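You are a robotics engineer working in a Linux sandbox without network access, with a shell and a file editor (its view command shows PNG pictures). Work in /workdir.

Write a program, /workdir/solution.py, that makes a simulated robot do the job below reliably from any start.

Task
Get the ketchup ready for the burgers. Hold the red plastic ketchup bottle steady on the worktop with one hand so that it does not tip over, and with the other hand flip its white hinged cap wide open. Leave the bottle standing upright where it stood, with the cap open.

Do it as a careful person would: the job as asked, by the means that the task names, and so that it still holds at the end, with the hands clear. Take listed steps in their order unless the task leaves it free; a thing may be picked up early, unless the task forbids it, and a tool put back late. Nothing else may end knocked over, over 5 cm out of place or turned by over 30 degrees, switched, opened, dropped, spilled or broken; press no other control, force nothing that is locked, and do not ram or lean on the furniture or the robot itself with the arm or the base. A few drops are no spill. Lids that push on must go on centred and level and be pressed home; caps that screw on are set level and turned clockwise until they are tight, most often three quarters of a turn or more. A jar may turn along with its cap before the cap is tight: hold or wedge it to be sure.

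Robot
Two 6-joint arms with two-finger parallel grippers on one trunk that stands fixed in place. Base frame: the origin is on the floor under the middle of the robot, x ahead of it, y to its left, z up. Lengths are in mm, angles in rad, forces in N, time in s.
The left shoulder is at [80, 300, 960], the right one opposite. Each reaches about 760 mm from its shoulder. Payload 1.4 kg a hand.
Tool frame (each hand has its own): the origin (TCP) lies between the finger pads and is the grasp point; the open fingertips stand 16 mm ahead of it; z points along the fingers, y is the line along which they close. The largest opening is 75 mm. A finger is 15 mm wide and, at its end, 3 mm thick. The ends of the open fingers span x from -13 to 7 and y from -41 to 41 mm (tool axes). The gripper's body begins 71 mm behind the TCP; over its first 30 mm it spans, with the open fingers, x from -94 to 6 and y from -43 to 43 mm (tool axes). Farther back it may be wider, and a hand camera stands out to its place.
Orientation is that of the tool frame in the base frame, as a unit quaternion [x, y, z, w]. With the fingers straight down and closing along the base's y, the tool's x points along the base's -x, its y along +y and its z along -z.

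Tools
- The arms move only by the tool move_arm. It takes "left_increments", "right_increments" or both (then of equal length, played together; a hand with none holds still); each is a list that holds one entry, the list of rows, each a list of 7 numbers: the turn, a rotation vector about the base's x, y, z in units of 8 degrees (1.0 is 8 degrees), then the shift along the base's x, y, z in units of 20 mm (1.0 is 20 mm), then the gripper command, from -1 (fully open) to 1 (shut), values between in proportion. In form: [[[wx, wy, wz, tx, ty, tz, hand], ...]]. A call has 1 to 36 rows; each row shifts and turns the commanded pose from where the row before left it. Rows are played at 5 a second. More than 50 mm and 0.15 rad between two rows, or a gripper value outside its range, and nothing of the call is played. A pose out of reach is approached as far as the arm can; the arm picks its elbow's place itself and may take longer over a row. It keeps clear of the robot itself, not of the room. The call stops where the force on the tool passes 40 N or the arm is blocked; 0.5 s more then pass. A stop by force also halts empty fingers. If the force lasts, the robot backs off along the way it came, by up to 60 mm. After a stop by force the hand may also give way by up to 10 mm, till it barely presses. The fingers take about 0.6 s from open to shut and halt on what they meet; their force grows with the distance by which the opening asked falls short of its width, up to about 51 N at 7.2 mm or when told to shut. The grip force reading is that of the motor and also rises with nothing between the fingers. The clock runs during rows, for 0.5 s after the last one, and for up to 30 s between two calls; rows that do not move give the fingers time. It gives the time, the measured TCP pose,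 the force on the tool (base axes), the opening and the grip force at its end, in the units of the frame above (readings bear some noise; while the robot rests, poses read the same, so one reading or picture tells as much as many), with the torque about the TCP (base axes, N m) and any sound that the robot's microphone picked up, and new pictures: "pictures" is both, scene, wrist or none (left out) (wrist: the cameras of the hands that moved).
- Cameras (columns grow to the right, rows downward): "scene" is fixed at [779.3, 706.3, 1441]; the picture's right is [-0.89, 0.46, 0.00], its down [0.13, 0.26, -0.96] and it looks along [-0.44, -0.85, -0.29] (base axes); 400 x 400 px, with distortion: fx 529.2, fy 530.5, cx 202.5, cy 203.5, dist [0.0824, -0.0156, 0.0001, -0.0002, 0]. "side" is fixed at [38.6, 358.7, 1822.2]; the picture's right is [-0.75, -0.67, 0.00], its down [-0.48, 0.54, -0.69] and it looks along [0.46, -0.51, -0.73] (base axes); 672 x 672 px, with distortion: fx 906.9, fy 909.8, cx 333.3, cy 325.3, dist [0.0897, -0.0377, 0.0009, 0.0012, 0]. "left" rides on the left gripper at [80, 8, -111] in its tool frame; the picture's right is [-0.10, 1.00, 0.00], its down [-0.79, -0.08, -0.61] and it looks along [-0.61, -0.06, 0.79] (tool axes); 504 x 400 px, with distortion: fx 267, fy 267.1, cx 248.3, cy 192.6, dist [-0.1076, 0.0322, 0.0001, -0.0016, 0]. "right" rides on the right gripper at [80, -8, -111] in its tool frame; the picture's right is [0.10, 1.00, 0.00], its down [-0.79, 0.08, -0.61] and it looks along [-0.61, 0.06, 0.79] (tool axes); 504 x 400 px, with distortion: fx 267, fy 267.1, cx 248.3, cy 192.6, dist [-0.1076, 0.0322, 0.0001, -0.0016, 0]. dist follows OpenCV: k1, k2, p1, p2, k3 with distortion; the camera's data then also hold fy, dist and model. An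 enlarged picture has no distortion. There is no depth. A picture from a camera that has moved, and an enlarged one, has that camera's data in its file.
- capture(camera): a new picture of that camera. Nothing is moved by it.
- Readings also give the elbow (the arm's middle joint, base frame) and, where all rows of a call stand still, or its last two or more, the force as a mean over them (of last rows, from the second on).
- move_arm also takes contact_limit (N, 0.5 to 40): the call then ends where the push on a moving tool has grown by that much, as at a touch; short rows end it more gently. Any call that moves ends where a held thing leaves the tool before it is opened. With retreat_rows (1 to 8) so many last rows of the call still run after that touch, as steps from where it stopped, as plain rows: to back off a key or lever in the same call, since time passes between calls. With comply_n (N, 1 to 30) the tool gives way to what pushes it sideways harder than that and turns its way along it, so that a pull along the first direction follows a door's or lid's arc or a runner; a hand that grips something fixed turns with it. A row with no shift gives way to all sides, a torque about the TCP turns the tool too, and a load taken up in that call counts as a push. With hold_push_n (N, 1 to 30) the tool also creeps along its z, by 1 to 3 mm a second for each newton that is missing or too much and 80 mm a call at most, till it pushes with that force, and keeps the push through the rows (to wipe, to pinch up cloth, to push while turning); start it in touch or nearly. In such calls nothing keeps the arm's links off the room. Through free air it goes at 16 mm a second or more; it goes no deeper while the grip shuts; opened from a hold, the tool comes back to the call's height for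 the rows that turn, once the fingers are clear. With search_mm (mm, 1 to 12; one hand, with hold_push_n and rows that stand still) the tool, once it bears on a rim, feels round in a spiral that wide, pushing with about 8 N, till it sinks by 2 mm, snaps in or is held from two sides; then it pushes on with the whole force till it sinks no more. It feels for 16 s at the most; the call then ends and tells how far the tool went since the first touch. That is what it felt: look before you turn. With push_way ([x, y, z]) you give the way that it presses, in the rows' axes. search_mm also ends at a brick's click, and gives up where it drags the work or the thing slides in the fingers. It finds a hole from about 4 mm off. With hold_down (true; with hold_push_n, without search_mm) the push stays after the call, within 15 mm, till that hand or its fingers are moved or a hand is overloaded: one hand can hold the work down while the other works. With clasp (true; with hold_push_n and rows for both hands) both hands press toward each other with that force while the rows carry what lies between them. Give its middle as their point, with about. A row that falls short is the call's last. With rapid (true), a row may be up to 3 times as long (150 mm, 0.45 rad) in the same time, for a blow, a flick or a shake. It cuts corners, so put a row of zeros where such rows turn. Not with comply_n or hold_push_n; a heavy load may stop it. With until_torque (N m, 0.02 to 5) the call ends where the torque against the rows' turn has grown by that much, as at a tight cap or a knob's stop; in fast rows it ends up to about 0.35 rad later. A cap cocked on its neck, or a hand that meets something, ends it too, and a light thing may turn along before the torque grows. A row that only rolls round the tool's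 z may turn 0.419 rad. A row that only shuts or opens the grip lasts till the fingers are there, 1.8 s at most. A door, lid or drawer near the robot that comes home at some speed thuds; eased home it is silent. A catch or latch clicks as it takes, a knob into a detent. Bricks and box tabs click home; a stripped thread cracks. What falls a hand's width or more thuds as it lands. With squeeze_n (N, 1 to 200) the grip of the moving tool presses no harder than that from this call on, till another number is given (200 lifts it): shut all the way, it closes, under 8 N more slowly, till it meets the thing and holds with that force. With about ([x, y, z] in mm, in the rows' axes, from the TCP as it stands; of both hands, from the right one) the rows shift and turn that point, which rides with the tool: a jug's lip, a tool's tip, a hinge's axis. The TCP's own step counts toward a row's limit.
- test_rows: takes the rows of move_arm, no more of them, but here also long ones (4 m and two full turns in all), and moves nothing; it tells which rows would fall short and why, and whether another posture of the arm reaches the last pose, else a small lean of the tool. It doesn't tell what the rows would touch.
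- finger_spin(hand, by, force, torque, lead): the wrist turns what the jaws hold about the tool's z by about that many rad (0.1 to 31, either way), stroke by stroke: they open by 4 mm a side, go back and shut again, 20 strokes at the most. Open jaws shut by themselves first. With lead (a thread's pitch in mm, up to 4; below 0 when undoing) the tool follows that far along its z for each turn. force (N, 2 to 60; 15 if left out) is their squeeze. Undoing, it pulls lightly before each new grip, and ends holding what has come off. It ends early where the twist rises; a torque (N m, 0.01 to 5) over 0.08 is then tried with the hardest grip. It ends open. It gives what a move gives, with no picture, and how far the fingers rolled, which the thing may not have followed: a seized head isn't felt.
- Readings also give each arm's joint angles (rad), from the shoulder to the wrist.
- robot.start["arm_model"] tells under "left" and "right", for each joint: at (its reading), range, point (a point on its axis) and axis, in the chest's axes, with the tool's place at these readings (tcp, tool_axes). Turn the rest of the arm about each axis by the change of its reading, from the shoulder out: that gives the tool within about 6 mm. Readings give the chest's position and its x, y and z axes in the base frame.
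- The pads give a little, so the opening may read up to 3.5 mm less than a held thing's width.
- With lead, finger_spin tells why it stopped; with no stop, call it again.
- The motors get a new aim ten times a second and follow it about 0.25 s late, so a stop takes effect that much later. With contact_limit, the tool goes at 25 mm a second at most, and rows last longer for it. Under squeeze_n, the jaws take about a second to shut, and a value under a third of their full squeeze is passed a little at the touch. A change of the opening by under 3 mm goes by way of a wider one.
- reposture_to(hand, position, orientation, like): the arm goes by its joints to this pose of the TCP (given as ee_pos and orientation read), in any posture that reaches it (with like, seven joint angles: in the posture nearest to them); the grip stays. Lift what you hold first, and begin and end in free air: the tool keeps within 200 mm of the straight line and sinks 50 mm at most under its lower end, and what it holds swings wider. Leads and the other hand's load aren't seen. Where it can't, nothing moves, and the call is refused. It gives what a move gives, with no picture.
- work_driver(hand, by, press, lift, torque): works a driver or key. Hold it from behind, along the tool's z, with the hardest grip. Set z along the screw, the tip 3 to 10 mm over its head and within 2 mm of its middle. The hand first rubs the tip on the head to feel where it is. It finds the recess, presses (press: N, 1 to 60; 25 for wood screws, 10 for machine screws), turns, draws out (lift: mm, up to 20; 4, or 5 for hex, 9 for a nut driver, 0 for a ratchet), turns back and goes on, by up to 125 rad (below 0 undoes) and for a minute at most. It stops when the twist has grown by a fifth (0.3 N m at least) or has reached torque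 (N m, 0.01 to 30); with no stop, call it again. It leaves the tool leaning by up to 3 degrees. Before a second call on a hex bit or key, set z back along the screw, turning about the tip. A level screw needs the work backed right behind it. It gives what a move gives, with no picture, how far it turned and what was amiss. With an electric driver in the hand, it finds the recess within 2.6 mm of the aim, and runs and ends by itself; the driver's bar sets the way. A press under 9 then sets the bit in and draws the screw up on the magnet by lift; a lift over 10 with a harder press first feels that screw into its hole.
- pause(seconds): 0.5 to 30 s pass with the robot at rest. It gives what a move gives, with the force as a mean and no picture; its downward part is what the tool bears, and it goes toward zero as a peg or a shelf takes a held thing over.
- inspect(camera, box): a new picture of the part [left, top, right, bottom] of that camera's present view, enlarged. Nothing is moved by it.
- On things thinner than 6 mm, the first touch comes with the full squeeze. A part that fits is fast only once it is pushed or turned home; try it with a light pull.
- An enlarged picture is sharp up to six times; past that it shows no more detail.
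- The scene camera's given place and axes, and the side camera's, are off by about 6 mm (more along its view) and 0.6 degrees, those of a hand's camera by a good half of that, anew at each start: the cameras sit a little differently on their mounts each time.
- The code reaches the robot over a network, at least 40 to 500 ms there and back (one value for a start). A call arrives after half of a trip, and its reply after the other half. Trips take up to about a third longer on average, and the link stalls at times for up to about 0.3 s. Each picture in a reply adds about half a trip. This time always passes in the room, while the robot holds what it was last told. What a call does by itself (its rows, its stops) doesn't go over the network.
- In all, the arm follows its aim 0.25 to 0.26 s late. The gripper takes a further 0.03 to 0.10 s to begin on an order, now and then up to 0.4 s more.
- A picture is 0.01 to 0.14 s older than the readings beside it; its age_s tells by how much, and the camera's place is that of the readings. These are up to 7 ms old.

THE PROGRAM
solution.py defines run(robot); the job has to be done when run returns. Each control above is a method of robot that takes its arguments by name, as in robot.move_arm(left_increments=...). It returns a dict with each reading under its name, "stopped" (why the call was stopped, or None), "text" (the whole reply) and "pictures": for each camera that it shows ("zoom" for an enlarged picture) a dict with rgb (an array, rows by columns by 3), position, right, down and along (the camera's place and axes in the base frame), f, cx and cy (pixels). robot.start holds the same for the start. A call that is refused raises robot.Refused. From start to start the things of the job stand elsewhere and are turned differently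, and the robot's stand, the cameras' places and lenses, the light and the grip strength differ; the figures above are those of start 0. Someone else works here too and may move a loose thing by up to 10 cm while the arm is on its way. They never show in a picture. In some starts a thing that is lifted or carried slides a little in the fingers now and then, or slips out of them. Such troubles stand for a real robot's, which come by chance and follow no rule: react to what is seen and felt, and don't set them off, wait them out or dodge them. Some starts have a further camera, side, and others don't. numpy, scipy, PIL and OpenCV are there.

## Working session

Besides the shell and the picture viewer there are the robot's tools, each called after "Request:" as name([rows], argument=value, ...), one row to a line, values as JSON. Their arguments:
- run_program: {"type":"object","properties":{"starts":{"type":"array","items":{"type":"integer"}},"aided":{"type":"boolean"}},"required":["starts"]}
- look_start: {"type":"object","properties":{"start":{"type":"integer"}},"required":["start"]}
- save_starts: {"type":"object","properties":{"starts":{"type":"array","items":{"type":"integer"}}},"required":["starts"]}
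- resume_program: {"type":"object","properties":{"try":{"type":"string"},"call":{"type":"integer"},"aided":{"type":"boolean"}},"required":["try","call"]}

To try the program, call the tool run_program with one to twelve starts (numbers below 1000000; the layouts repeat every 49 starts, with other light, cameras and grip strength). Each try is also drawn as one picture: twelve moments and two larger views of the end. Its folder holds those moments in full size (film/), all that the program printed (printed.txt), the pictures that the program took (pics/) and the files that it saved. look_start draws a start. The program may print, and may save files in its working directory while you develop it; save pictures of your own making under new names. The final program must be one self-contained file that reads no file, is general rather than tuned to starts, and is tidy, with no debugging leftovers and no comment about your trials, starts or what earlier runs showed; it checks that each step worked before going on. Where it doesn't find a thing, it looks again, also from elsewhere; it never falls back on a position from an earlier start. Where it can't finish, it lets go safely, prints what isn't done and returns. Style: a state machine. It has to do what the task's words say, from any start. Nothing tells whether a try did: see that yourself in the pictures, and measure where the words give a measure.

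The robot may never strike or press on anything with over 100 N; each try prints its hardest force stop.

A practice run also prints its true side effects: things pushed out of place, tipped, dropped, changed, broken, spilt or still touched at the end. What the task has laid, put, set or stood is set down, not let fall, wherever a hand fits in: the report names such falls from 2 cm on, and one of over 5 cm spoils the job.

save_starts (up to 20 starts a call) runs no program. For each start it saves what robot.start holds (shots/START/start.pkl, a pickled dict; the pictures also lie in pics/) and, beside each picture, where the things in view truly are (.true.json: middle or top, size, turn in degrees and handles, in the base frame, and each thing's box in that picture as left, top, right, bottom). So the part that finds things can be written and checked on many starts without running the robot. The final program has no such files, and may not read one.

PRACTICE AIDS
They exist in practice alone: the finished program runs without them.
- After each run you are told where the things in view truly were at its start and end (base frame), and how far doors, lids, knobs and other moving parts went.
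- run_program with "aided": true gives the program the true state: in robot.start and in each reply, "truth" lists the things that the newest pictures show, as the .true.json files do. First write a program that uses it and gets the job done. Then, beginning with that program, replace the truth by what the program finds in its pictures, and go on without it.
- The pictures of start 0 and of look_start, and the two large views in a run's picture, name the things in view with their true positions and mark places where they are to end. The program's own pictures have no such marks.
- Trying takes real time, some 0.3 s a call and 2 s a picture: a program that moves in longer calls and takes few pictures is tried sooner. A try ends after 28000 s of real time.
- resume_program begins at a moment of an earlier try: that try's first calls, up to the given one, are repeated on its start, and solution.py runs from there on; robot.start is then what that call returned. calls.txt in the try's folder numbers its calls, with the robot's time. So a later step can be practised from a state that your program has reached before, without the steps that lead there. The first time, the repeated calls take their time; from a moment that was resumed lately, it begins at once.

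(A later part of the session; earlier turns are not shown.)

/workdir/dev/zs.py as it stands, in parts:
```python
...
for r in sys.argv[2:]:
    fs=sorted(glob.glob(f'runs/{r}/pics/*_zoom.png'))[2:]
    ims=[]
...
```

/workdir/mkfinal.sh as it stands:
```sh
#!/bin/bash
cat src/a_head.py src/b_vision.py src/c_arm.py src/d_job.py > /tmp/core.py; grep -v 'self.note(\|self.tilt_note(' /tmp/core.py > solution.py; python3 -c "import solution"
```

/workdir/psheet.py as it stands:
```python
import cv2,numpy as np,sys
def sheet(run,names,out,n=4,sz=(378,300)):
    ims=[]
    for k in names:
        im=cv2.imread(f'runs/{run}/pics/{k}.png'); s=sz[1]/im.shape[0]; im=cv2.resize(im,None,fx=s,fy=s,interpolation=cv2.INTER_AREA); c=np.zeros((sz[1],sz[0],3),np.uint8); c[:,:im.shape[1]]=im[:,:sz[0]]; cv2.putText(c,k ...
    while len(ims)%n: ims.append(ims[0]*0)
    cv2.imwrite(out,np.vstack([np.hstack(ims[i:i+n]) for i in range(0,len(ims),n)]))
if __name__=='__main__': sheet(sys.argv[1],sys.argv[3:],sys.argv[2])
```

View /workdir/dev/m.png

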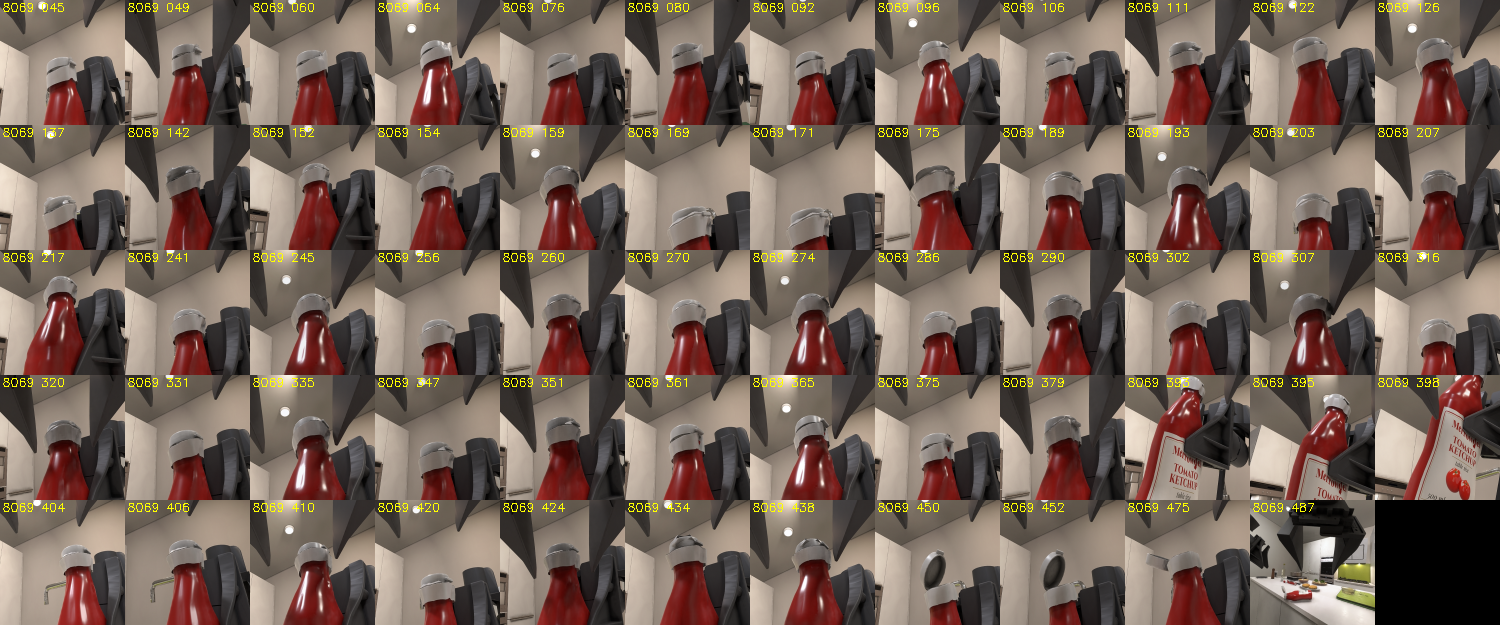

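```bash
cd /workdir && python3 psheet.py 106_start8069 dev/m.png 029_right 044_left 048_left 059_left 392_left 403_left 449_left 474_left 480_right 484_right 486_right 490_right; tail -22 runs/106_start8069/calls.txt; cat mk3.sh; cat src/y_dev.py; cat trace.py
```

```text
432 371.8 s move_arm
433 371.9 s capture
434 372.0 s inspect
435 373.1 s move_arm
436 375.9 s move_arm
437 378.1 s move_arm
438 379.0 s move_arm
439 379.1 s capture
440 380.2 s move_arm
441 382.0 s move_arm
442 383.0 s move_arm
443 383.0 s capture
444 385.3 s move_arm
445 385.4 s capture
446 385.8 s inspect
447 387.7 s move_arm
448 387.7 s capture
449 390.2 s move_arm
450 390.3 s capture
451 391.6 s move_arm
452 392.5 s move_arm
453 393.8 s move_arm
#!/bin/bash
cat src/a_head.py src/b_vision.py src/c_arm.py src/d_job.py > /tmp/core.py; cat /tmp/core.py src/z_log.py src/${1:-y_dev}.py > solution.py; python3 -c "import solution"

SH=[]
_fit=fit_bottle
def fit_bottle(*a,**k):
    r=_fit(*a,**k); SH.append(r[1]); return r
_track=Arm.track
def track(s,span):
    ok=_track(s,span); print(' %d'%(100*SH[-1]),end=''); return ok
Arm.track=track
class Dev(Job):
    def note(s,t):
        B=s.opener
        if t=='s': return print('%d '%(B.bottle.into(B.pose.out([6.5,level(s.holder.heading)[0]*39,16]))[2]-200),end='')
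        print('',t,'' if 'turn' in t else I(B.bottle.into(B.pose.place)),end=';')
    def plan(s):
        st=super().plan(); print(s.holder.side,int(s.turn_needed),int(s.opener.heading-s.turn_needed-90),s.opener.pitch,end=':'); return st
    def tilt_note(s,b):
        T=s.robot.T; R=s.holder.bottle.axes
        if T:
            ax=np.array(T['lid']['axis']); x=-ax; top=np.array(T['lid']['pivot'])-20*unit(np.cross(UP,x)); z=unit(top-T['bottle']['centre']); print(' tilt',I(np.degrees(z@R)[:2]),end='')
        print('/',None if b is None else I(np.degrees(b.axes[:,2]@R)[:2]),'%d'%(100*SH[-1]),end=';')
    def check_bottle(s):
        st=super().check_bottle(); r=s.robot
        print(' away',I(s.holder.bottle.place-s.home),I(np.subtract(r.T['bottle']['centre'],r.T0['bottle']['centre'])) if r.T0 else '',end=';'); return st
    def read_lid(s,arm,view):
        e=super().read_lid(arm,view); T=s.robot.T; a=T['lid']['now'] if T else -1
        print('\nLID %.0f/%s'%(a,e),'fit %d'%(100*SH[-1]),I(s.holder.bottle.into(s.holder.pose.place)),'%dN'%s.holder.squeeze,end=' ')
        s.data.append(dict(view=dict(rgb=view.rgb,position=view.eye,right=view.axes[0],down=view.axes[1],along=view.axes[2],f=view.focal[0],fy=view.focal[1],cx=view.centre[0],cy=view.centre[1]),bottle=tuple(arm.bottle),angle=a,heading=arm.heading))
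        return e
    def fingertip_at(s,*p):
        if p[2]==250:
            B=s.opener; print('tip',I(B.bottle.into(B.pose.out([6.5,level(s.holder.heading)[0]*39,16]))),I(s.holder.bottle.into(s.holder.pose.place)),end='')
        return super().fingertip_at(*p)
    def restart(s): print('RESTART'); return super().restart()
def run(robot):
    r=Logged(robot); j=Dev(r); j.data=[]
    try: j.run()
    finally: r.save(); pickle.dump(j.data,open('lids.pkl','wb'))
import sys,pickle,glob; sys.path.insert(0,'/tmp')
from core import *
np.set_printoptions(suppress=True,precision=0,linewidth=200)
L=pickle.load(open(f'runs/{sys.argv[1]}/out.pkl','rb')); side=sys.argv[2] if len(sys.argv)>2 else None
lo,hi=(int(sys.argv[3]),int(sys.argv[4])) if len(sys.argv)>3 else (0,999)
I=lambda v:str([int(round(float(x))) for x in v]).replace(' ','')
last=None
for i,(n,kw,r) in enumerate(L):
    if not lo<=i<=hi: continue
    T={t['name'].split()[-1]:t for t in r.get('truth') or []}
    if 'lid' in T and 'bottle' in T:
        s=(T['bottle']['centre'],T['lid']['pivot'],int(heading_of(T['lid']['axis'])+180),round(T['lid']['axis'][2],2),T['lid']['now'],T['bottle'].get('top_z'))
        if last is None or np.abs(np.subtract(s[0],last[0])).max()>2 or abs(s[4]-last[4])>3: print(i,'   truth',*s); last=s
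    for sd in ('left','right'):
        if sd+'_increments' in kw and side in (sd,'both'):
            rows=np.array(kw[sd+'_increments'][0]); R=Rotation.from_quat(r[sd+'_orientation'])
            print(i,sd[0],len(rows),I(rows[:,:3].sum(0)*8),I(rows[:,3:6].sum(0)*20),'->',I(r[sd+'_ee_pos']),I(R.as_euler('ZYZ',degrees=True)-[0,90,0]),'w%.0f'%r[sd+'_grip_width'],'F',I(r[sd+'_contact_force']),(r['stopped'] or '')[:40])
```

View /workdir/dev/m.png

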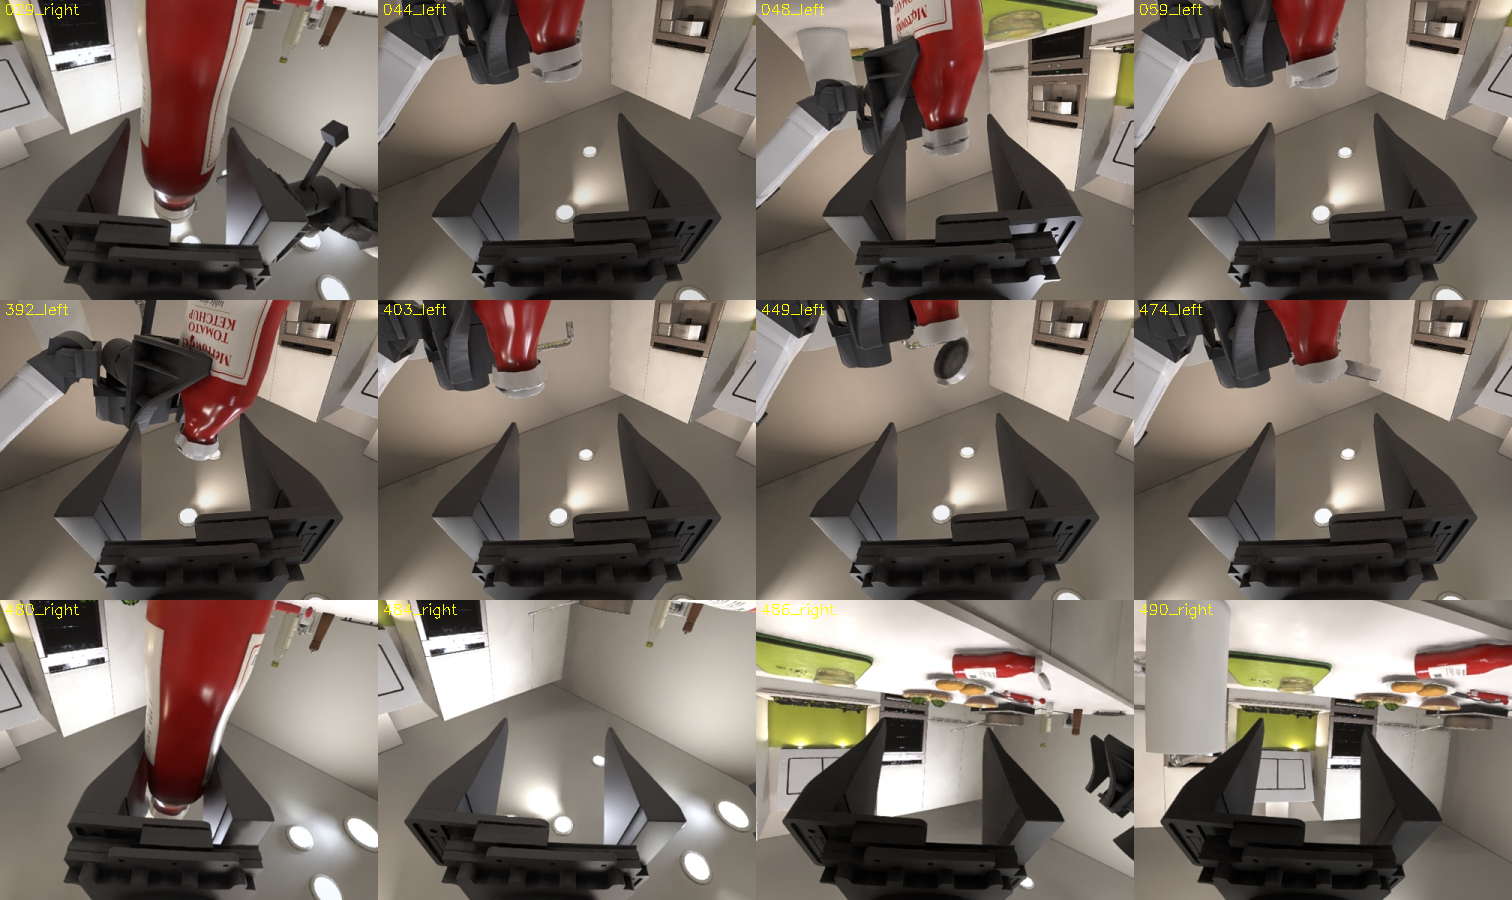

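```bash
cd /workdir && ls -t src dev | head -100 | tr '\n' ' '; ls *.md *.txt 2>/dev/null; cat src/z_log.py; grep -n "note(" src/d_job.py; ./mk3.sh y_dev
```

```text
dev: m.png m2.png zs.py src_v5 solution_v5.py wbtest.py cast2.py cast.py f7025.py src_v4 solution_v4.py solution_v3.py src_v3 src_v2 src_v1 solution_v1.py h3.py h2.py h1.py g9.py lib2.py g8.py g7.py g6.py g5.py g4.py g3.py g2.py g1.py sig.py f3.py f2.py f1.py vis.py e9.py e8.py e7.py e6.py e5.py e4.py lib.py e3.py e2b.py e2.py e1.py  src: d_job.py c_arm.py b_vision.py y_dev.py a_head.py y_rs.py y_pb.py z_log.py b_lid.py old_d_job.py y_tmp.py y_r8.py y_plan.py y_r7.py y_r6.py y_seq.py y_r5.py y_r4.py y_u.py y_r3.py y_r2.py y_r1.py y_rand.py x_3.py x_base.py x_2.py x_1.py 
# ---- development harness
import pickle
np.set_printoptions(suppress=True,precision=1,linewidth=200)
class Logged:
    def __init__(s,robot): s._r=robot; s.start=robot.start; s.Refused=robot.Refused; s.log=[('start',{},robot.start)]; s.T={}; s.last={}; s.T0={}; s.note(robot.start)
    def note(s,r):
        s.last.update({k:v for k,v in r.items() if k!='pictures'})
        for t in r.get('truth') or []: s.T[t['name'].split()[-1]]=t; s.T0.setdefault(t['name'].split()[-1],t)
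    def __getattr__(s,n):
        def f(**kw):
            r=getattr(s._r,n)(**kw); s.log.append((n,kw,r)); s.note(r)
            if r.get('stopped') and 'held thing' not in r['stopped']: print(' F!' if 'force on the tool' in r['stopped'] else r['stopped'][:90],end=' ')
            return r
        return f
    def save(s): pickle.dump(s.log,open('out.pkl','wb'))
def I(v): return str([int(round(float(x))) for x in v]).replace(' ','')
167:            self.note('H%d' % pitch)
175:        self.note('')
191:        self.note('up')
208:            self.note('s')
342:            self.note('turn %d/%d' % (turn[2], rest))
357:            self.tilt_note(bottle)
```

Request:
run_program(starts=[8069,8045,8049,8046,8038,7043], aided=true)

```text
start 8069: the program ran to its end; ended at 96 s after 100 calls; force stops 1, the hardest at 40 N; side effects: none; picture: runs/108_start8069/film.png
truly, at the start (base frame, mm): tomato ketchup bottle middle [561.0, 7.0, 1008.0], turned -129.0 degrees; tomato ketchup bottle flip lid middle [561.0, 7.0, 1110.0], turned to -0.0 degrees (shut 0.0, open 150.0); kitchen roll middle [478.0, -417.0, 1025.0], turned -60.0 degrees; dish brush middle [450.0, -625.0, 930.0], turned -78.0 degrees; bun top middle [731.0, 282.0, 931.0]; serving platter middle [732.0, 225.0, 920.0], turned -90.0 degrees; bun top middle [731.0, 169.0, 931.0]
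truly, at the end (base frame, mm): tomato ketchup bottle middle [571.0, 1.0, 1010.0]; tomato ketchup bottle flip lid middle [597.0, -28.0, 1113.0], turned to 150.0 degrees (shut 0.0, open 150.0); kitchen roll middle [478.0, -417.0, 1025.0], turned -60.0 degrees
truly, parts that move: tomato ketchup bottle flip lid turns from 0 (shut) to 150 (open) degrees: -0 at the start, -0 to 150 on the way, 150 at the end
right 35 -60 0: 82 91 93 86 78 58 turn 36/35 ;
LID 0/3 fit 61 [6,-5,117] 21N  H20 [-3,-1,178]; F!   [5,5,223];
LID 19/18 fit 86 [5,-6,118] 20N  up [-28,15,233];
LID 47/51 fit 86 [6,-4,116] 17N 12 10 14 10 12 13 12 12 11 10 tip [2,50,212] [8,-2,116]
LID 150/150 fit 86 [8,-1,117] 16N  turn -38/-36 ; tilt [1,-1]/ [-1,-1] 54; 82 away [11,-6,-2] [10,-6,2];
LID 150/150 fit 89 [93,2,181] 0N Done: the bottle stands in place, its cap about 150 degrees open.

start 8045: the program ran to its end; ended at 123 s after 120 calls; force stops 1, the hardest at 40 N; side effects: none; picture: runs/108_start8045/film.png
truly, at the start (base frame, mm): tomato ketchup bottle middle [490.0, -22.0, 1008.0], turned 37.0 degrees; tomato ketchup bottle flip lid middle [490.0, -22.0, 1110.0], turned to -0.0 degrees (shut 0.0, open 150.0); kitchen roll middle [528.0, -367.0, 1025.0], turned -60.0 degrees; dish brush middle [500.0, -575.0, 930.0], turned -78.0 degrees
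truly, at the end (base frame, mm): tomato ketchup bottle middle [480.0, -20.0, 1010.0]; tomato ketchup bottle flip lid middle [455.0, 10.0, 1113.0], turned to 150.0 degrees (shut 0.0, open 150.0); kitchen roll middle [528.0, -367.0, 1025.0], turned -60.0 degrees
truly, parts that move: tomato ketchup bottle flip lid turns from 0 (shut) to 150 (open) degrees: -0 at the start, -0 to 150 on the way, 150 at the end
right 50 100 20: 61 100 100 94 76 50 turn 45/50 ;
LID 0/6 fit 92 [-13,-8,117] 21N  H20 [3,-1,176];  [5,1,231];
LID 1/6 fit 76 [-9,-3,117] 21N  up [2,20,210];
LID 1/6 fit 77 [-9,-2,117] 21N  H20 [9,3,176]; F!   [13,-3,201];
LID 56/60 fit 84 [-9,-4,118] 15N 13 13 11 13 12 11 13 13 12 10 tip [-3,47,209] [-8,-3,118]
LID 150/153 fit 82 [-8,-2,118] 16N  turn -43/-45 ; tilt [4,-1]/ [1,1] 36; 75 away [-5,7,0] [-10,2,2];
LID 150/150 fit 93 [-92,1,180] 0N Done: the bottle stands in place, its cap about 150 degrees open.

start 8049: the program ran to its end; ended at 192 s after 147 calls; force stops 0; side effects: none; picture: runs/108_start8049/film.png
truly, at the start (base frame, mm): tomato ketchup bottle middle [586.0, -27.0, 1008.0], turned 14.0 degrees; tomato ketchup bottle flip lid middle [586.0, -27.0, 1110.0], turned to -0.0 degrees (shut 0.0, open 150.0); kitchen roll middle [578.0, -417.0, 1025.0], turned -60.0 degrees; dish brush middle [550.0, -625.0, 930.0], turned -78.0 degrees; bun top middle [831.0, 282.0, 931.0]; serving platter middle [832.0, 225.0, 920.0], turned -90.0 degrees
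truly, at the end (base frame, mm): tomato ketchup bottle middle [577.0, -35.0, 1010.0]; tomato ketchup bottle flip lid middle [569.0, 3.0, 1113.0], turned to 150.0 degrees (shut 0.0, open 150.0); kitchen roll middle [578.0, -417.0, 1025.0], turned -60.0 degrees
truly, parts that move: tomato ketchup bottle flip lid turns from 0 (shut) to 150 (open) degrees: -0 at the start, -0 to 150 on the way, 150 at the end
right 70 110 0: 94 94 83 88 78 46 turn 63/70 ;
LID -0/0 fit 93 [-13,-6,118] 22N  H15 [3,0,178];  [-1,4,205];
LID 25/21 fit 86 [3,14,118] 16N  up [-4,30,240];
LID 43/39 fit 54 [-7,5,120] 16N 6 10 11 11 8 7 5 9 33 6 tip [-2,49,205] [-9,4,120]
LID 132/126 fit 66 [-10,2,120] 15N 18 9 17 8 12 13 13 15 17 19 tip [-3,47,219] [-10,1,120]
LID 150/147 fit 66 [-10,0,120] 16N  turn -65/-63 ; tilt [-4,0]/ [-1,2] 13; 77 away [16,-11,-2] [13,-12,2]; 69 30 tilt [3,-2]/ [6,0] 49; 80 away [-4,-7,-2] [-9,-8,2];
LID 150/150 fit 85 [-94,1,181] 0N Done: the bottle stands in place, its cap about 150 degrees open.

start 8046: the program ran to its end; ended at 105 s after 86 calls; force stops 0; side effects: none; picture: runs/108_start8046/film.png
truly, at the start (base frame, mm): tomato ketchup bottle middle [443.0, -111.0, 1008.0], turned -156.0 degrees; tomato ketchup bottle flip lid middle [443.0, -111.0, 1110.0], turned to -0.0 degrees (shut 0.0, open 150.0); kitchen roll middle [428.0, -417.0, 1025.0], turned -60.0 degrees; dish brush middle [400.0, -625.0, 930.0], turned -78.0 degrees; bun top middle [681.0, 282.0, 931.0]; serving platter middle [682.0, 225.0, 920.0], turned -90.0 degrees; washing-up liquid middle [410.0, -800.0, 979.0], turned -90.0 degrees; washing-up liquid pump middle [420.0, -800.0, 1079.0], slid to -0.0 (shut 0.0, open 13.0); bun top middle [681.0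, 169.0, 931.0]; sponge middle [550.0, -680.0, 926.0]; tongs middle [618.0, 566.0, 925.0], turned 92.0 degrees; tap lever middle [654.0, -595.0, 965.0], turned to -0.0 degrees (shut 0.0, open 50.0)
truly, at the end (base frame, mm): tomato ketchup bottle middle [447.0, -116.0, 1010.0]; tomato ketchup bottle flip lid middle [460.0, -153.0, 1113.0], turned to 150.0 degrees (shut 0.0, open 150.0); kitchen roll middle [428.0, -417.0, 1025.0], turned -60.0 degrees
truly, parts that move: tomato ketchup bottle flip lid turns from 0 (shut) to 150 (open) degrees: -0 at the start, -0 to 150 on the way, 150 at the end; washing-up liquid pump slides from 0 (shut) to 13 (open) mm: -0 at the start, -0 to -0 on the way, -0 at the end; tap lever turns from 0 (shut) to 50 (open) degrees: -0 at the start, -0 to -0 on the way, -0 at the end
right 40 -60 0: 73 100 82 85 79 58 turn 41/40 ;
LID -0/3 fit 59 [7,-6,116] 21N  H20 [-2,-2,178];  [1,-5,252];
LID 53/54 fit 90 [8,-4,115] 18N 13 12 11 12 11 12 12 12 13 8 tip [2,49,212] [9,-4,115]
LID 150/147 fit 89 [9,0,115] 18N  turn -42/-41 ; tilt [1,-1]/ [0,-1] 54; 78 away [5,-2,0] [4,-5,2];
LID 150/147 fit 80 [94,-2,183] 0N Done: the bottle stands in place, its cap about 147 degrees open.

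start 8038: the program ran to its end; ended at 105 s after 90 calls; force stops 1, the hardest at 40 N; side effects: none; picture: runs/108_start8038/film.png
truly, at the start (base frame, mm): tomato ketchup bottle middle [491.0, 28.0, 1008.0], turned -16.0 degrees; tomato ketchup bottle flip lid middle [491.0, 28.0, 1110.0], turned to -0.0 degrees (shut 0.0, open 150.0); kitchen roll middle [478.0, -417.0, 1025.0], turned -60.0 degrees; dish brush middle [450.0, -625.0, 930.0], turned -78.0 degrees; bun top middle [731.0, 282.0, 931.0]; serving platter middle [732.0, 225.0, 920.0], turned -90.0 degrees; tongs middle [668.0, 566.0, 925.0], turned 92.0 degrees; bun top middle [731.0, 169.0, 931.0]
truly, at the end (base frame, mm): tomato ketchup bottle middle [497.0, 32.0, 1010.0]; tomato ketchup bottle flip lid middle [506.0, 71.0, 1113.0], turned to 150.0 degrees (shut 0.0, open 150.0); kitchen roll middle [478.0, -417.0, 1025.0], turned -60.0 degrees
truly, parts that move: tomato ketchup bottle flip lid turns from 0 (shut) to 150 (open) degrees: -0 at the start, -0 to 150 on the way, 150 at the end
left -55 60 0: 91 89 87 87 68 37 turn -58/-55 ;
LID -0/3 fit 59 [-6,-9,117] 21N  H20 [3,-1,179]; F!   [5,-3,194];
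LID 61/63 fit 96 [-6,-3,117] 18N 11 13 11 11 12 12 12 13 11 13 tip [-2,50,217] [-7,-3,117]
LID 150/147 fit 95 [-8,1,116] 18N  turn 60/58 ; tilt [0,-1]/ [1,-1] 54; 69 away [6,3,0] [6,4,2];
LID 150/150 fit 86 [-97,0,183] 0N Done: the bottle stands in place, its cap about 150 degrees open.

start 7043: the program ran to its end; ended at 697 s after 565 calls; force stops 1, the hardest at 40 N; side effects: none; picture: runs/108_start7043/film.png
truly, at the start (base frame, mm): tomato ketchup bottle middle [456.0, -41.0, 1008.0], turned -50.0 degrees; tomato ketchup bottle flip lid middle [456.0, -41.0, 1110.0], turned to -0.0 degrees (shut 0.0, open 150.0); kitchen roll middle [478.0, -417.0, 1025.0], turned -60.0 degrees; dish brush middle [450.0, -625.0, 930.0], turned -78.0 degrees; bun top middle [731.0, 282.0, 931.0]; serving platter middle [732.0, 225.0, 920.0], turned -90.0 degrees; tongs middle [668.0, 566.0, 925.0], turned 92.0 degrees; bun top middle [731.0, 169.0, 931.0]
truly, at the end (base frame, mm): tomato ketchup bottle middle [454.0, -57.0, 1008.0]; tomato ketchup bottle flip lid middle [453.0, -58.0, 1109.0], turned to 0.4 degrees (shut 0.0, open 150.0); kitchen roll middle [478.0, -417.0, 1025.0], turned -60.0 degrees
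truly, parts that move: tomato ketchup bottle flip lid turns from 0 (shut) to 150 (open) degrees: -0 at the start, -0 to 39.5 on the way, 0.4 at the end
left -25 60 20: 65 100 86 93 75 53 turn -26/-25 ;
LID -0/0 fit 60 [-8,-5,117] 22N  H20 [4,-2,178]; F!   [-30,-12,212];
LID 0/0 fit 80 [-8,-4,115] 19N  up [28,10,214];
LID 0/0 fit 90 [-8,-4,115] 20N  H20 [9,-3,177];  [6,-4,238];
LID 0/0 fit 89 [-7,-6,115] 19N  up [27,10,211];
LID 0/0 fit 81 [-7,-5,115] 19N  H20 [11,-8,181];  [10,-6,229];
LID 0/3 fit 74 [-7,-6,114] 19N  up [28,10,214];
LID 0/0 fit 92 [-8,-5,114] 19N  H20 [8,-3,172];  [6,-1,230];
LID 0/0 fit 77 [-8,-6,114] 19N  up [28,8,211];
LID 0/3 fit 78 [-8,-4,113] 19N  H20 [2,0,179];  [-1,1,223];
LID 0/0 fit 90 [-8,-5,113] 19N  up [27,12,217];
LID 0/0 fit 76 [-8,-4,113] 19N  H20 [9,-4,177];  [7,-4,228];
LID 0/0 fit 83 [-7,-5,113] 19N  up [27,11,212];
LID 0/0 fit 76 [-8,-4,113] 19N  H20 [12,-5,181];  [9,-4,227];
LID 0/0 fit 81 [-8,-5,113] 19N  up [28,11,210];
LID 0/0 fit 78 [-8,-4,113] 19N  H20 [7,-2,173];  [4,-5,231];
LID 0/0 fit 80 [-8,-5,112] 20N  up [26,12,214];
LID 0/0 fit 76 [-8,-4,112] 19N  H20 [3,0,181];  [0,-1,226];
LID 0/0 fit 77 [-8,-5,112] 19N  up [27,12,213];
LID 0/0 fit 80 [-8,-4,113] 19N  H20 [8,-3,181];  [6,-5,230];
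LID 0/0 fit 72 [-8,-5,112] 19N  up [27,11,214];
LID 0/0 fit 78 [-8,-4,112] 19N  H20 [12,-7,180];  [9,-4,232];
LID 0/0 fit 77 [-7,-4,113] 19N  up [27,10,213];
LID 0/0 fit 76 [-8,-4,113] 19N  H20 [7,-4,174];  [5,-2,230];
LID 0/0 fit 73 [-7,-5,113] 19N  up [28,10,211];
LID 0/0 fit 76 [-8,-4,113] 19N  H20 [2,-1,178];  [0,2,225];
LID 0/0 fit 73 [-8,-5,113] 19N  up [28,10,211];
LID 0/0 fit 74 [-8,-4,113] 20N  H20 [8,-4,179];  [6,-2,229];
LID 0/0 fit 74 [-8,-5,113] 19N  up [27,10,213];
LID 0/0 fit 76 [-8,-4,113] 18N  H20 [13,-6,180];  [10,-4,232];
LID 0/0 fit 77 [-8,-4,112] 19N  up [27,10,211];
LID 0/0 fit 73 [-9,-3,112] 19N  H20 [8,-3,174];  [5,-3,233];
LID 0/0 fit 76 [-9,-5,113] 18N  up [27,12,213];
LID 0/0 fit 74 [-9,-4,113] 19N  H20 [3,0,180];  [1,2,227];
LID 0/0 fit 75 [-8,-5,113] 19N  up [27,11,216];
LID 0/0 fit 73 [-8,-4,113] 19N  H20 [9,-3,177];  [8,-3,235];
LID 0/0 fit 73 [-8,-5,113] 19N  up [27,11,214];
LID 0/0 fit 73 [-8,-5,114] 19N Not done: the cap is open by only about 0 degrees.
 turn 23/26 ; tilt [0,-1]/ [3,0] 28;
```

```bash
cd /workdir && ./mkfinal.sh && md5sum solution.py dev/solution_v5.py; for f in y_r8 y_r7 y_r6 y_r5 y_seq; do echo "## $f"; cat src/$f.py; done
```

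```text
391e8ff2e825f606641e78bd686dc334  solution.py
391e8ff2e825f606641e78bd686dc334  dev/solution_v5.py
## y_r8
WANT=90; FAR=(110,150); ON_BODY=(6,112); SPOT=(3,181); W=28
def hold(s):
    B=s.opener; B.opening=60
    B.settle(B.at(45,SPOT[1]+2),3,2); B.track_neck(); B.settle(B.at(*SPOT),2,3); s.robot.T0=dict(s.robot.T)
    s.anchor=s.holder.pose; return Job.hold(s)
def pinch(s,k):
    B=s.opener
    if k: B.opening=60; B.settle(B.at(45,SPOT[1]+2),3,2); B.track_neck(); B.settle(B.at(*SPOT),2,3)
    print(' H',I(s.loc()),end='')
    raw(B,[(Z3,Z3)]*2+[(Z3,10*UP)]*2,[W,W,64,64],squeeze_n=200); print(' S' if B.readings['stopped'] else '',end=''); say(s,'')
    if B.width<55: B.play([(Z3,15*UP)]); B.spread(64)
    s.draw_back(B,62); a=s.standoff(); print(' ->',a); return a
def finger(s,y,z,past=0,pitch=None):
    B=s.opener; axes=B.at(0,0,pitch).axes; side=np.sign(level(s.holder.heading)[0])
    return Pose(B.bottle.out([past*level(B.heading)[0],y,z])-axes@[6.5,side*39,16],axes)
def lift(s):
    B=s.opener; B.opening=75; Y=B.bottle.axes[:,1]; p=min(B.pitch,10)
    B.settle(finger(s,-34,176,-15,p),3,2); B.track_neck(); B.settle(finger(s,-22,172,2,p),1.5,3); say(s,'under')
    B.play([(Z3,30*UP+8*Y)]*3); say(s,'lift'); s.draw_back(B,62); a=s.standoff(); print(' ->',a); return a
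def push(s):
    B=s.opener; B.opening=75
    B.settle(finger(s,-30,214,-10),4,2); B.settle(finger(s,-20,212,3),2,3); say(s,'pre'); B.settle(finger(s,30,213,3),4,2,8); say(s,'mid'); B.settle(finger(s,44,207,3),3,2,6); say(s,'end')
    B.move(finger(s,20,250,-5)); s.draw_back(B,75); a=s.standoff(); print(' ->',a); return a
def examine(s):
    for k in range(4):
        a=pinch(s,k)
        if a>5: break
    else: return State.END
    for k in range(4):
        if a>140: break
        a=lift(s) if a<55 else push(s)
    return State.RELEASE
def verify(s):
    A=s.holder; A.settle(A.at(100,205),5,2); s.keep(A,A.track_neck()); return State.END
Dev.hold=hold; Dev.examine=examine; Dev.verify=verify
## y_r7
def hold(s):
    B=s.opener; B.opening=56; s.front=level(B.heading)[1]>0; s.spot=(4,176) if s.front else (-17,184)
    B.settle(B.at(45,s.spot[1]+2),3,2); B.track_neck(); B.settle(B.at(*s.spot),2,3); s.robot.T0=dict(s.robot.T)
    s.anchor=s.holder.pose; return Job.hold(s)
def pinch(s,k):
    B=s.opener
    if k: B.settle(B.at(45,s.spot[1]+2),3,2); B.track_neck(); B.settle(B.at(*s.spot),2,3)
    print(' H',I(s.loc()),end='')
    B.opening=22; B.play([(Z3,Z3)]+[(Z3,20*UP)]*3,squeeze_n=200); say(s,''); B.opening=56
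    B.play([(Z3,20*UP)]); B.spread(56); s.draw_back(B,62); a=s.standoff(); print(' ->',a); return a
def on_lid(s,angle,pitch):
    axes=s.opener.at(0,0,pitch).axes
    return Pose(s.opener.bottle.out(lid_middle(angle))+axes@[2,0,0],axes)
def crank(s,a):
    B=s.opener; way=np.sign(level(B.heading)[1])
    pitches=[p for p in range(-10,31,5) if B.strain(s.on_lid(70,p))<0.8 or -10<=p<=B.pitch]
    p0,p1=(min(pitches),max(pitches))[::int(way)]
    B.settle(s.on_lid(a,p0),2,4); say(s,'at'); B.grip(28,squeeze_n=12); say(s,'grip')
    held=B.pose.into(B.bottle.out(lid_middle(a))); a0=a
    for k in range(8):
        if B.width<33: break
        to=min(a+45,175); axes=B.at(0,0,np.interp(to,[a0,150],[p0,p1])).axes
        B.move(Pose(B.bottle.out(lid_middle(to))-axes@held,axes),6)
        q=B.bottle.into(B.pose.out(held))-HINGE; a=np.degrees(np.arctan2(q[1],q[2]))+90-11.3
        print(' %d/%d r%d'%(a,s.L(),np.hypot(q[1],q[2])),end='')
        if s.robot.T['lid']['now']>149: break
    B.spread(56); s.draw_back(B,75); a=s.standoff(); print(' ->',a); return a
def examine(s):
    B=s.opener
    for k in range(4):
        a=pinch(s,k)
        if a>5: break
    else: return State.END
    for k in range(3):
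        if a>140: break
        a=crank(s,a)
    return State.RELEASE
Dev.hold=hold; Dev.examine=examine; Dev.on_lid=on_lid
def verify(s):
    A=s.holder; A.settle(A.at(100,205),5,2); s.keep(A,A.track_neck()); return State.END
Dev.verify=verify
## y_r6
N=7; SEED=4; K=[0]
def draw(rng,calm):
    if calm: return dict(z=rng.uniform(168,172),back=rng.uniform(-12,-4),p=20,g=0,w=22,mode='plain',sq=200)
    K[0]+=1; sq=[14,20,28,38,200,200,200,200][K[0]-1]
    return dict(z=rng.uniform(183,188),back=rng.uniform(-20,-14),p=20,g=sq,w=22,mode='lift',sq=sq)
def act(s,B,P):
    B.grip(48)
    B.opening=P['w']; dz={'plain':0,'press':-6,'lift':14}[P['mode']]
    B.play([(np.zeros(3),np.zeros(3))]*(1+(P['sq']<200))+[(np.zeros(3),dz*UP)]*3,squeeze_n=P['sq'])
    P['mid']=s.loc(); P['wm']=B.width; P['am']=s.L(); B.opening=56
    if P['mid'][2]>195: B.play([(np.zeros(3),25*UP)])
    B.spread(56); P['ao']=s.L()
## y_r5
N=6; SEED=2
def draw(rng): return dict(z=rng.uniform(174,186),back=rng.uniform(-12,0),p=rng.choice([5,20]),g=0,w=rng.choice([26,32,36]),mode=rng.choice(['r70','r140']))
def act(s,B,P):
    B.grip(46); B.opening=P['w']; dz=int(P['mode'][1:])
    B.play([(np.zeros(3),np.zeros(3)),(np.zeros(3),dz*UP)],squeeze_n=200,rapid=True)
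    P['mid']=s.loc(); P['wm']=B.width; P['am']=s.L(); B.spread(52); P['ao']=s.L()
## y_seq
def hold(s):
    B=s.opener; s.rng=np.random.default_rng(int(abs(B.pose.place[0]*1000))+SEED); s.P0=P=draw(s.rng,False); s.pmax=B.pitch; P['p']=B.pitch=min(P['p'],s.pmax); B.opening=56
    B.settle(B.at(45,P['z']+2),3,2); B.track_neck(); B.settle(B.at(P['back'],P['z']),2,3); s.robot.T0=dict(s.robot.T)
    s.anchor=s.holder.pose; return Job.hold(s)
def examine(s):
    B=s.opener; a=0
    for k in range(N):
        top=s.robot.T['bottle'].get('top_z',1199); n0=len(s.robot.log)
        if k:
            P=draw(s.rng,top<1111); P['p']=B.pitch=min(P['p'],s.pmax); B.settle(B.at(45,P['z']+2),3,2); B.track_neck(); B.settle(B.at(P['back'],P['z']),2,3)
        else: P=s.P0
        P.update(a0=a,top=top,pre=s.loc()); act(s,B,P)
        s.draw_back(B,62); P['a']=a=s.standoff()
        P['stop']=sum('force' in (r.get('stopped') or '') for _,_,r in s.robot.log[n0:]); P['click']=sum('click' in r['text'] for _,_,r in s.robot.log[n0:])
        P['piv']=(np.array(s.robot.T['lid']['pivot'])-s.robot.T0['lid']['pivot'])@B.bottle.axes; s.res.append(P)
        if a>5 or s.lost: break
    print([round(P['a'],1) for P in s.res]); return State.END
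Dev.hold=hold; Dev.examine=examine
```

```bash
cd /workdir; python3 - <<'EOF'
import glob,cv2,numpy as np,os
rows=[]
for r in ('108_start7043','100_start7043'):
    fs=sorted(glob.glob(f'runs/{r}/pics/*_zoom.png'))[2:]
    print(len(fs))
    fs=fs[:9]+fs[-5:]
    ims=[]
    for f in fs:
        im=cv2.imread(f); h=im.shape[0]; im=im[h//5:-h//5,h//5:-h//5]
        im=cv2.resize(im,(214,214),interpolation=cv2.INTER_AREA)[::-1,::-1].copy()
        cv2.putText(im,r[:3]+' '+os.path.basename(f)[:3],(2,11),0,.4,(0,255,255)); ims.append(im)
    rows+=[np.hstack(ims[:7]),np.hstack(ims[7:])]
cv2.imwrite('dev/m.png',np.vstack(rows))
EOF
python3 trace.py 108_start7043 right 36 100
```

```text
73
42
36    truth [449.0, -49.0, 1009.0] [468.0, -45.0, 1106.0] 282 0.0 -0.0 1121.0
36 r 3 [0,0,0] [5,24,-24] -> [441,-105,1132] [75,20,2] w75 F [0,-1,2] 
37 r 1 [-1,0,-1] [1,2,-6] -> [444,-102,1121] [74,21,2] w75 F [0,-2,0] 
40 r 3 [0,-1,0] [-3,15,-37] -> [441,-87,1080] [75,21,2] w62 F [8,-1,2] 
41 r 1 [0,-1,0] [0,0,3] -> [441,-87,1082] [74,21,1] w62 F [5,0,1] 
44    truth [452.0, -47.0, 1009.0] [473.0, -41.0, 1105.0] 282 -0.02 -0.0 1123.0
44 r 4 [0,0,0] [13,44,1] -> [449,-51,1084] [74,22,2] w62 F [-3,-4,1] 
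45 r 1 [0,-1,1] [5,8,-1] -> [453,-46,1082] [74,21,2] w62 F [-6,-5,-2] 
46 r 1 [0,-1,0] [1,2,1] -> [454,-45,1082] [74,21,2] w62 F [-7,-7,-1] 
47    truth [447.0, -48.0, 1010.0] [463.0, -39.0, 1107.0] 282 -0.06 39.5 1110.0
47 r 5 [0,0,0] [0,0,45] -> [444,-13,1125] [81,12,-2] w26 F [-2,-2,1] stopped in row 2 (right hand): the force
48    truth [450.0, -48.0, 1008.0] [468.0, -39.0, 1105.0] 282 -0.05 0.4 1104.0
48 r 1 [0,0,0] [0,0,15] -> [437,-14,1116] [83,14,4] w62 F [-5,-2,-3] 
49 r 1 [0,0,0] [0,0,0] -> [437,-14,1116] [83,14,4] w62 F [-4,-1,-3] 
50 r 6 [0,0,0] [-24,-83,0] -> [418,-94,1113] [83,14,4] w62 F [1,2,0] 
52 r 2 [-7,-1,-8] [19,-9,13] -> [434,-105,1130] [75,20,1] w75 F [-4,-1,-4] 
53 r 1 [-1,1,0] [4,2,-4] -> [437,-104,1125] [74,21,1] w75 F [0,0,-1] 
56 r 4 [0,0,0] [20,23,-39] -> [457,-80,1092] [74,21,1] w75 F [1,-1,2] 
57 r 1 [0,0,0] [1,0,-6] -> [458,-80,1085] [75,21,2] w75 F [-3,-2,-1] 
60 r 2 [0,0,0] [10,21,1] -> [467,-58,1082] [75,21,2] w75 F [3,0,3] 
61 r 1 [0,-1,0] [1,-1,4] -> [468,-58,1084] [75,21,2] w75 F [-5,-1,-3] 
62 r 1 [0,0,0] [0,-1,2] -> [467,-58,1085] [75,21,2] w75 F [-3,-1,-2] 
63    truth [451.0, -51.0, 1007.0] [471.0, -45.0, 1104.0] 282 -0.02 0.4 1104.0
63 r 2 [0,0,0] [5,1,28] -> [472,-58,1117] [74,21,1] w75 F [-6,0,-3] 
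64 r 3 [0,0,0] [23,5,21] -> [494,-52,1137] [74,21,1] w75 F [0,-1,-1] 
65 r 4 [0,0,0] [-16,-55,0] -> [485,-108,1133] [73,21,0] w75 F [2,1,2] 
67 r 4 [1,1,1] [-47,12,-8] -> [436,-97,1126] [75,21,2] w75 F [0,0,0] 
70 r 4 [0,0,0] [7,15,-46] -> [442,-82,1089] [74,20,1] w62 F [1,-2,2] 
71 r 1 [0,1,0] [1,0,-9] -> [442,-82,1079] [74,21,2] w62 F [1,-1,3] 
74 r 3 [0,0,0] [11,36,2] -> [450,-46,1073] [75,21,2] w62 F [-4,-2,-1] 
75 r 1 [0,-1,0] [3,0,7] -> [455,-45,1080] [74,21,1] w62 F [2,-1,1] 
76 r 1 [0,0,0] [-2,0,0] -> [455,-45,1080] [75,21,1] w62 F [-4,0,-3] 
77 r 5 [0,0,0] [0,0,45] -> [454,-42,1125] [75,20,0] w26 F [3,0,1] stopped in row 5 (right hand): the held 
78 r 1 [0,0,0] [0,0,15] -> [453,-42,1140] [75,20,0] w62 F [-6,0,-3] 
79 r 1 [0,0,0] [0,0,0] -> [453,-42,1140] [75,20,-1] w62 F [-3,-1,-2] 
80 r 4 [0,0,0] [-16,-56,0] -> [441,-96,1138] [74,20,0] w62 F [1,2,0] 
82 r 1 [0,2,0] [-3,-2,-13] -> [435,-98,1124] [75,21,2] w75 F [4,0,2] 
85 r 4 [0,0,0] [21,12,-39] -> [455,-90,1093] [75,20,1] w75 F [0,-1,2] 
86 r 1 [0,1,0] [1,4,-8] -> [456,-85,1085] [74,21,1] w75 F [1,-2,3] 
89 r 2 [0,0,0] [8,22,0] -> [462,-64,1077] [75,22,2] w75 F [-4,-1,-3] 
90 r 1 [0,-1,0] [3,0,8] -> [465,-62,1090] [75,21,1] w75 F [-6,-1,-3] 
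91 r 1 [0,0,0] [-1,-2,-5] -> [465,-61,1088] [75,20,1] w75 F [4,0,3] 
92 r 2 [0,0,0] [5,1,28] -> [468,-62,1112] [74,21,2] w75 F [-7,0,-4] 
93 r 3 [0,0,0] [23,5,21] -> [490,-55,1133] [75,21,2] w75 F [-10,-1,-6] 
94 r 4 [0,0,0] [-16,-56,0] -> [482,-111,1128] [74,21,1] w75 F [6,0,2] 
96 r 4 [1,0,1] [-48,12,-5] -> [433,-101,1125] [75,21,2] w75 F [6,0,3] 
99 r 4 [0,0,0] [9,21,-45] -> [440,-81,1086] [74,20,0] w62 F [3,-1,2] 
100 r 1 [0,1,0] [2,1,-6] -> [441,-81,1077] [75,21,2] w62 F [-7,0,-3] 
```

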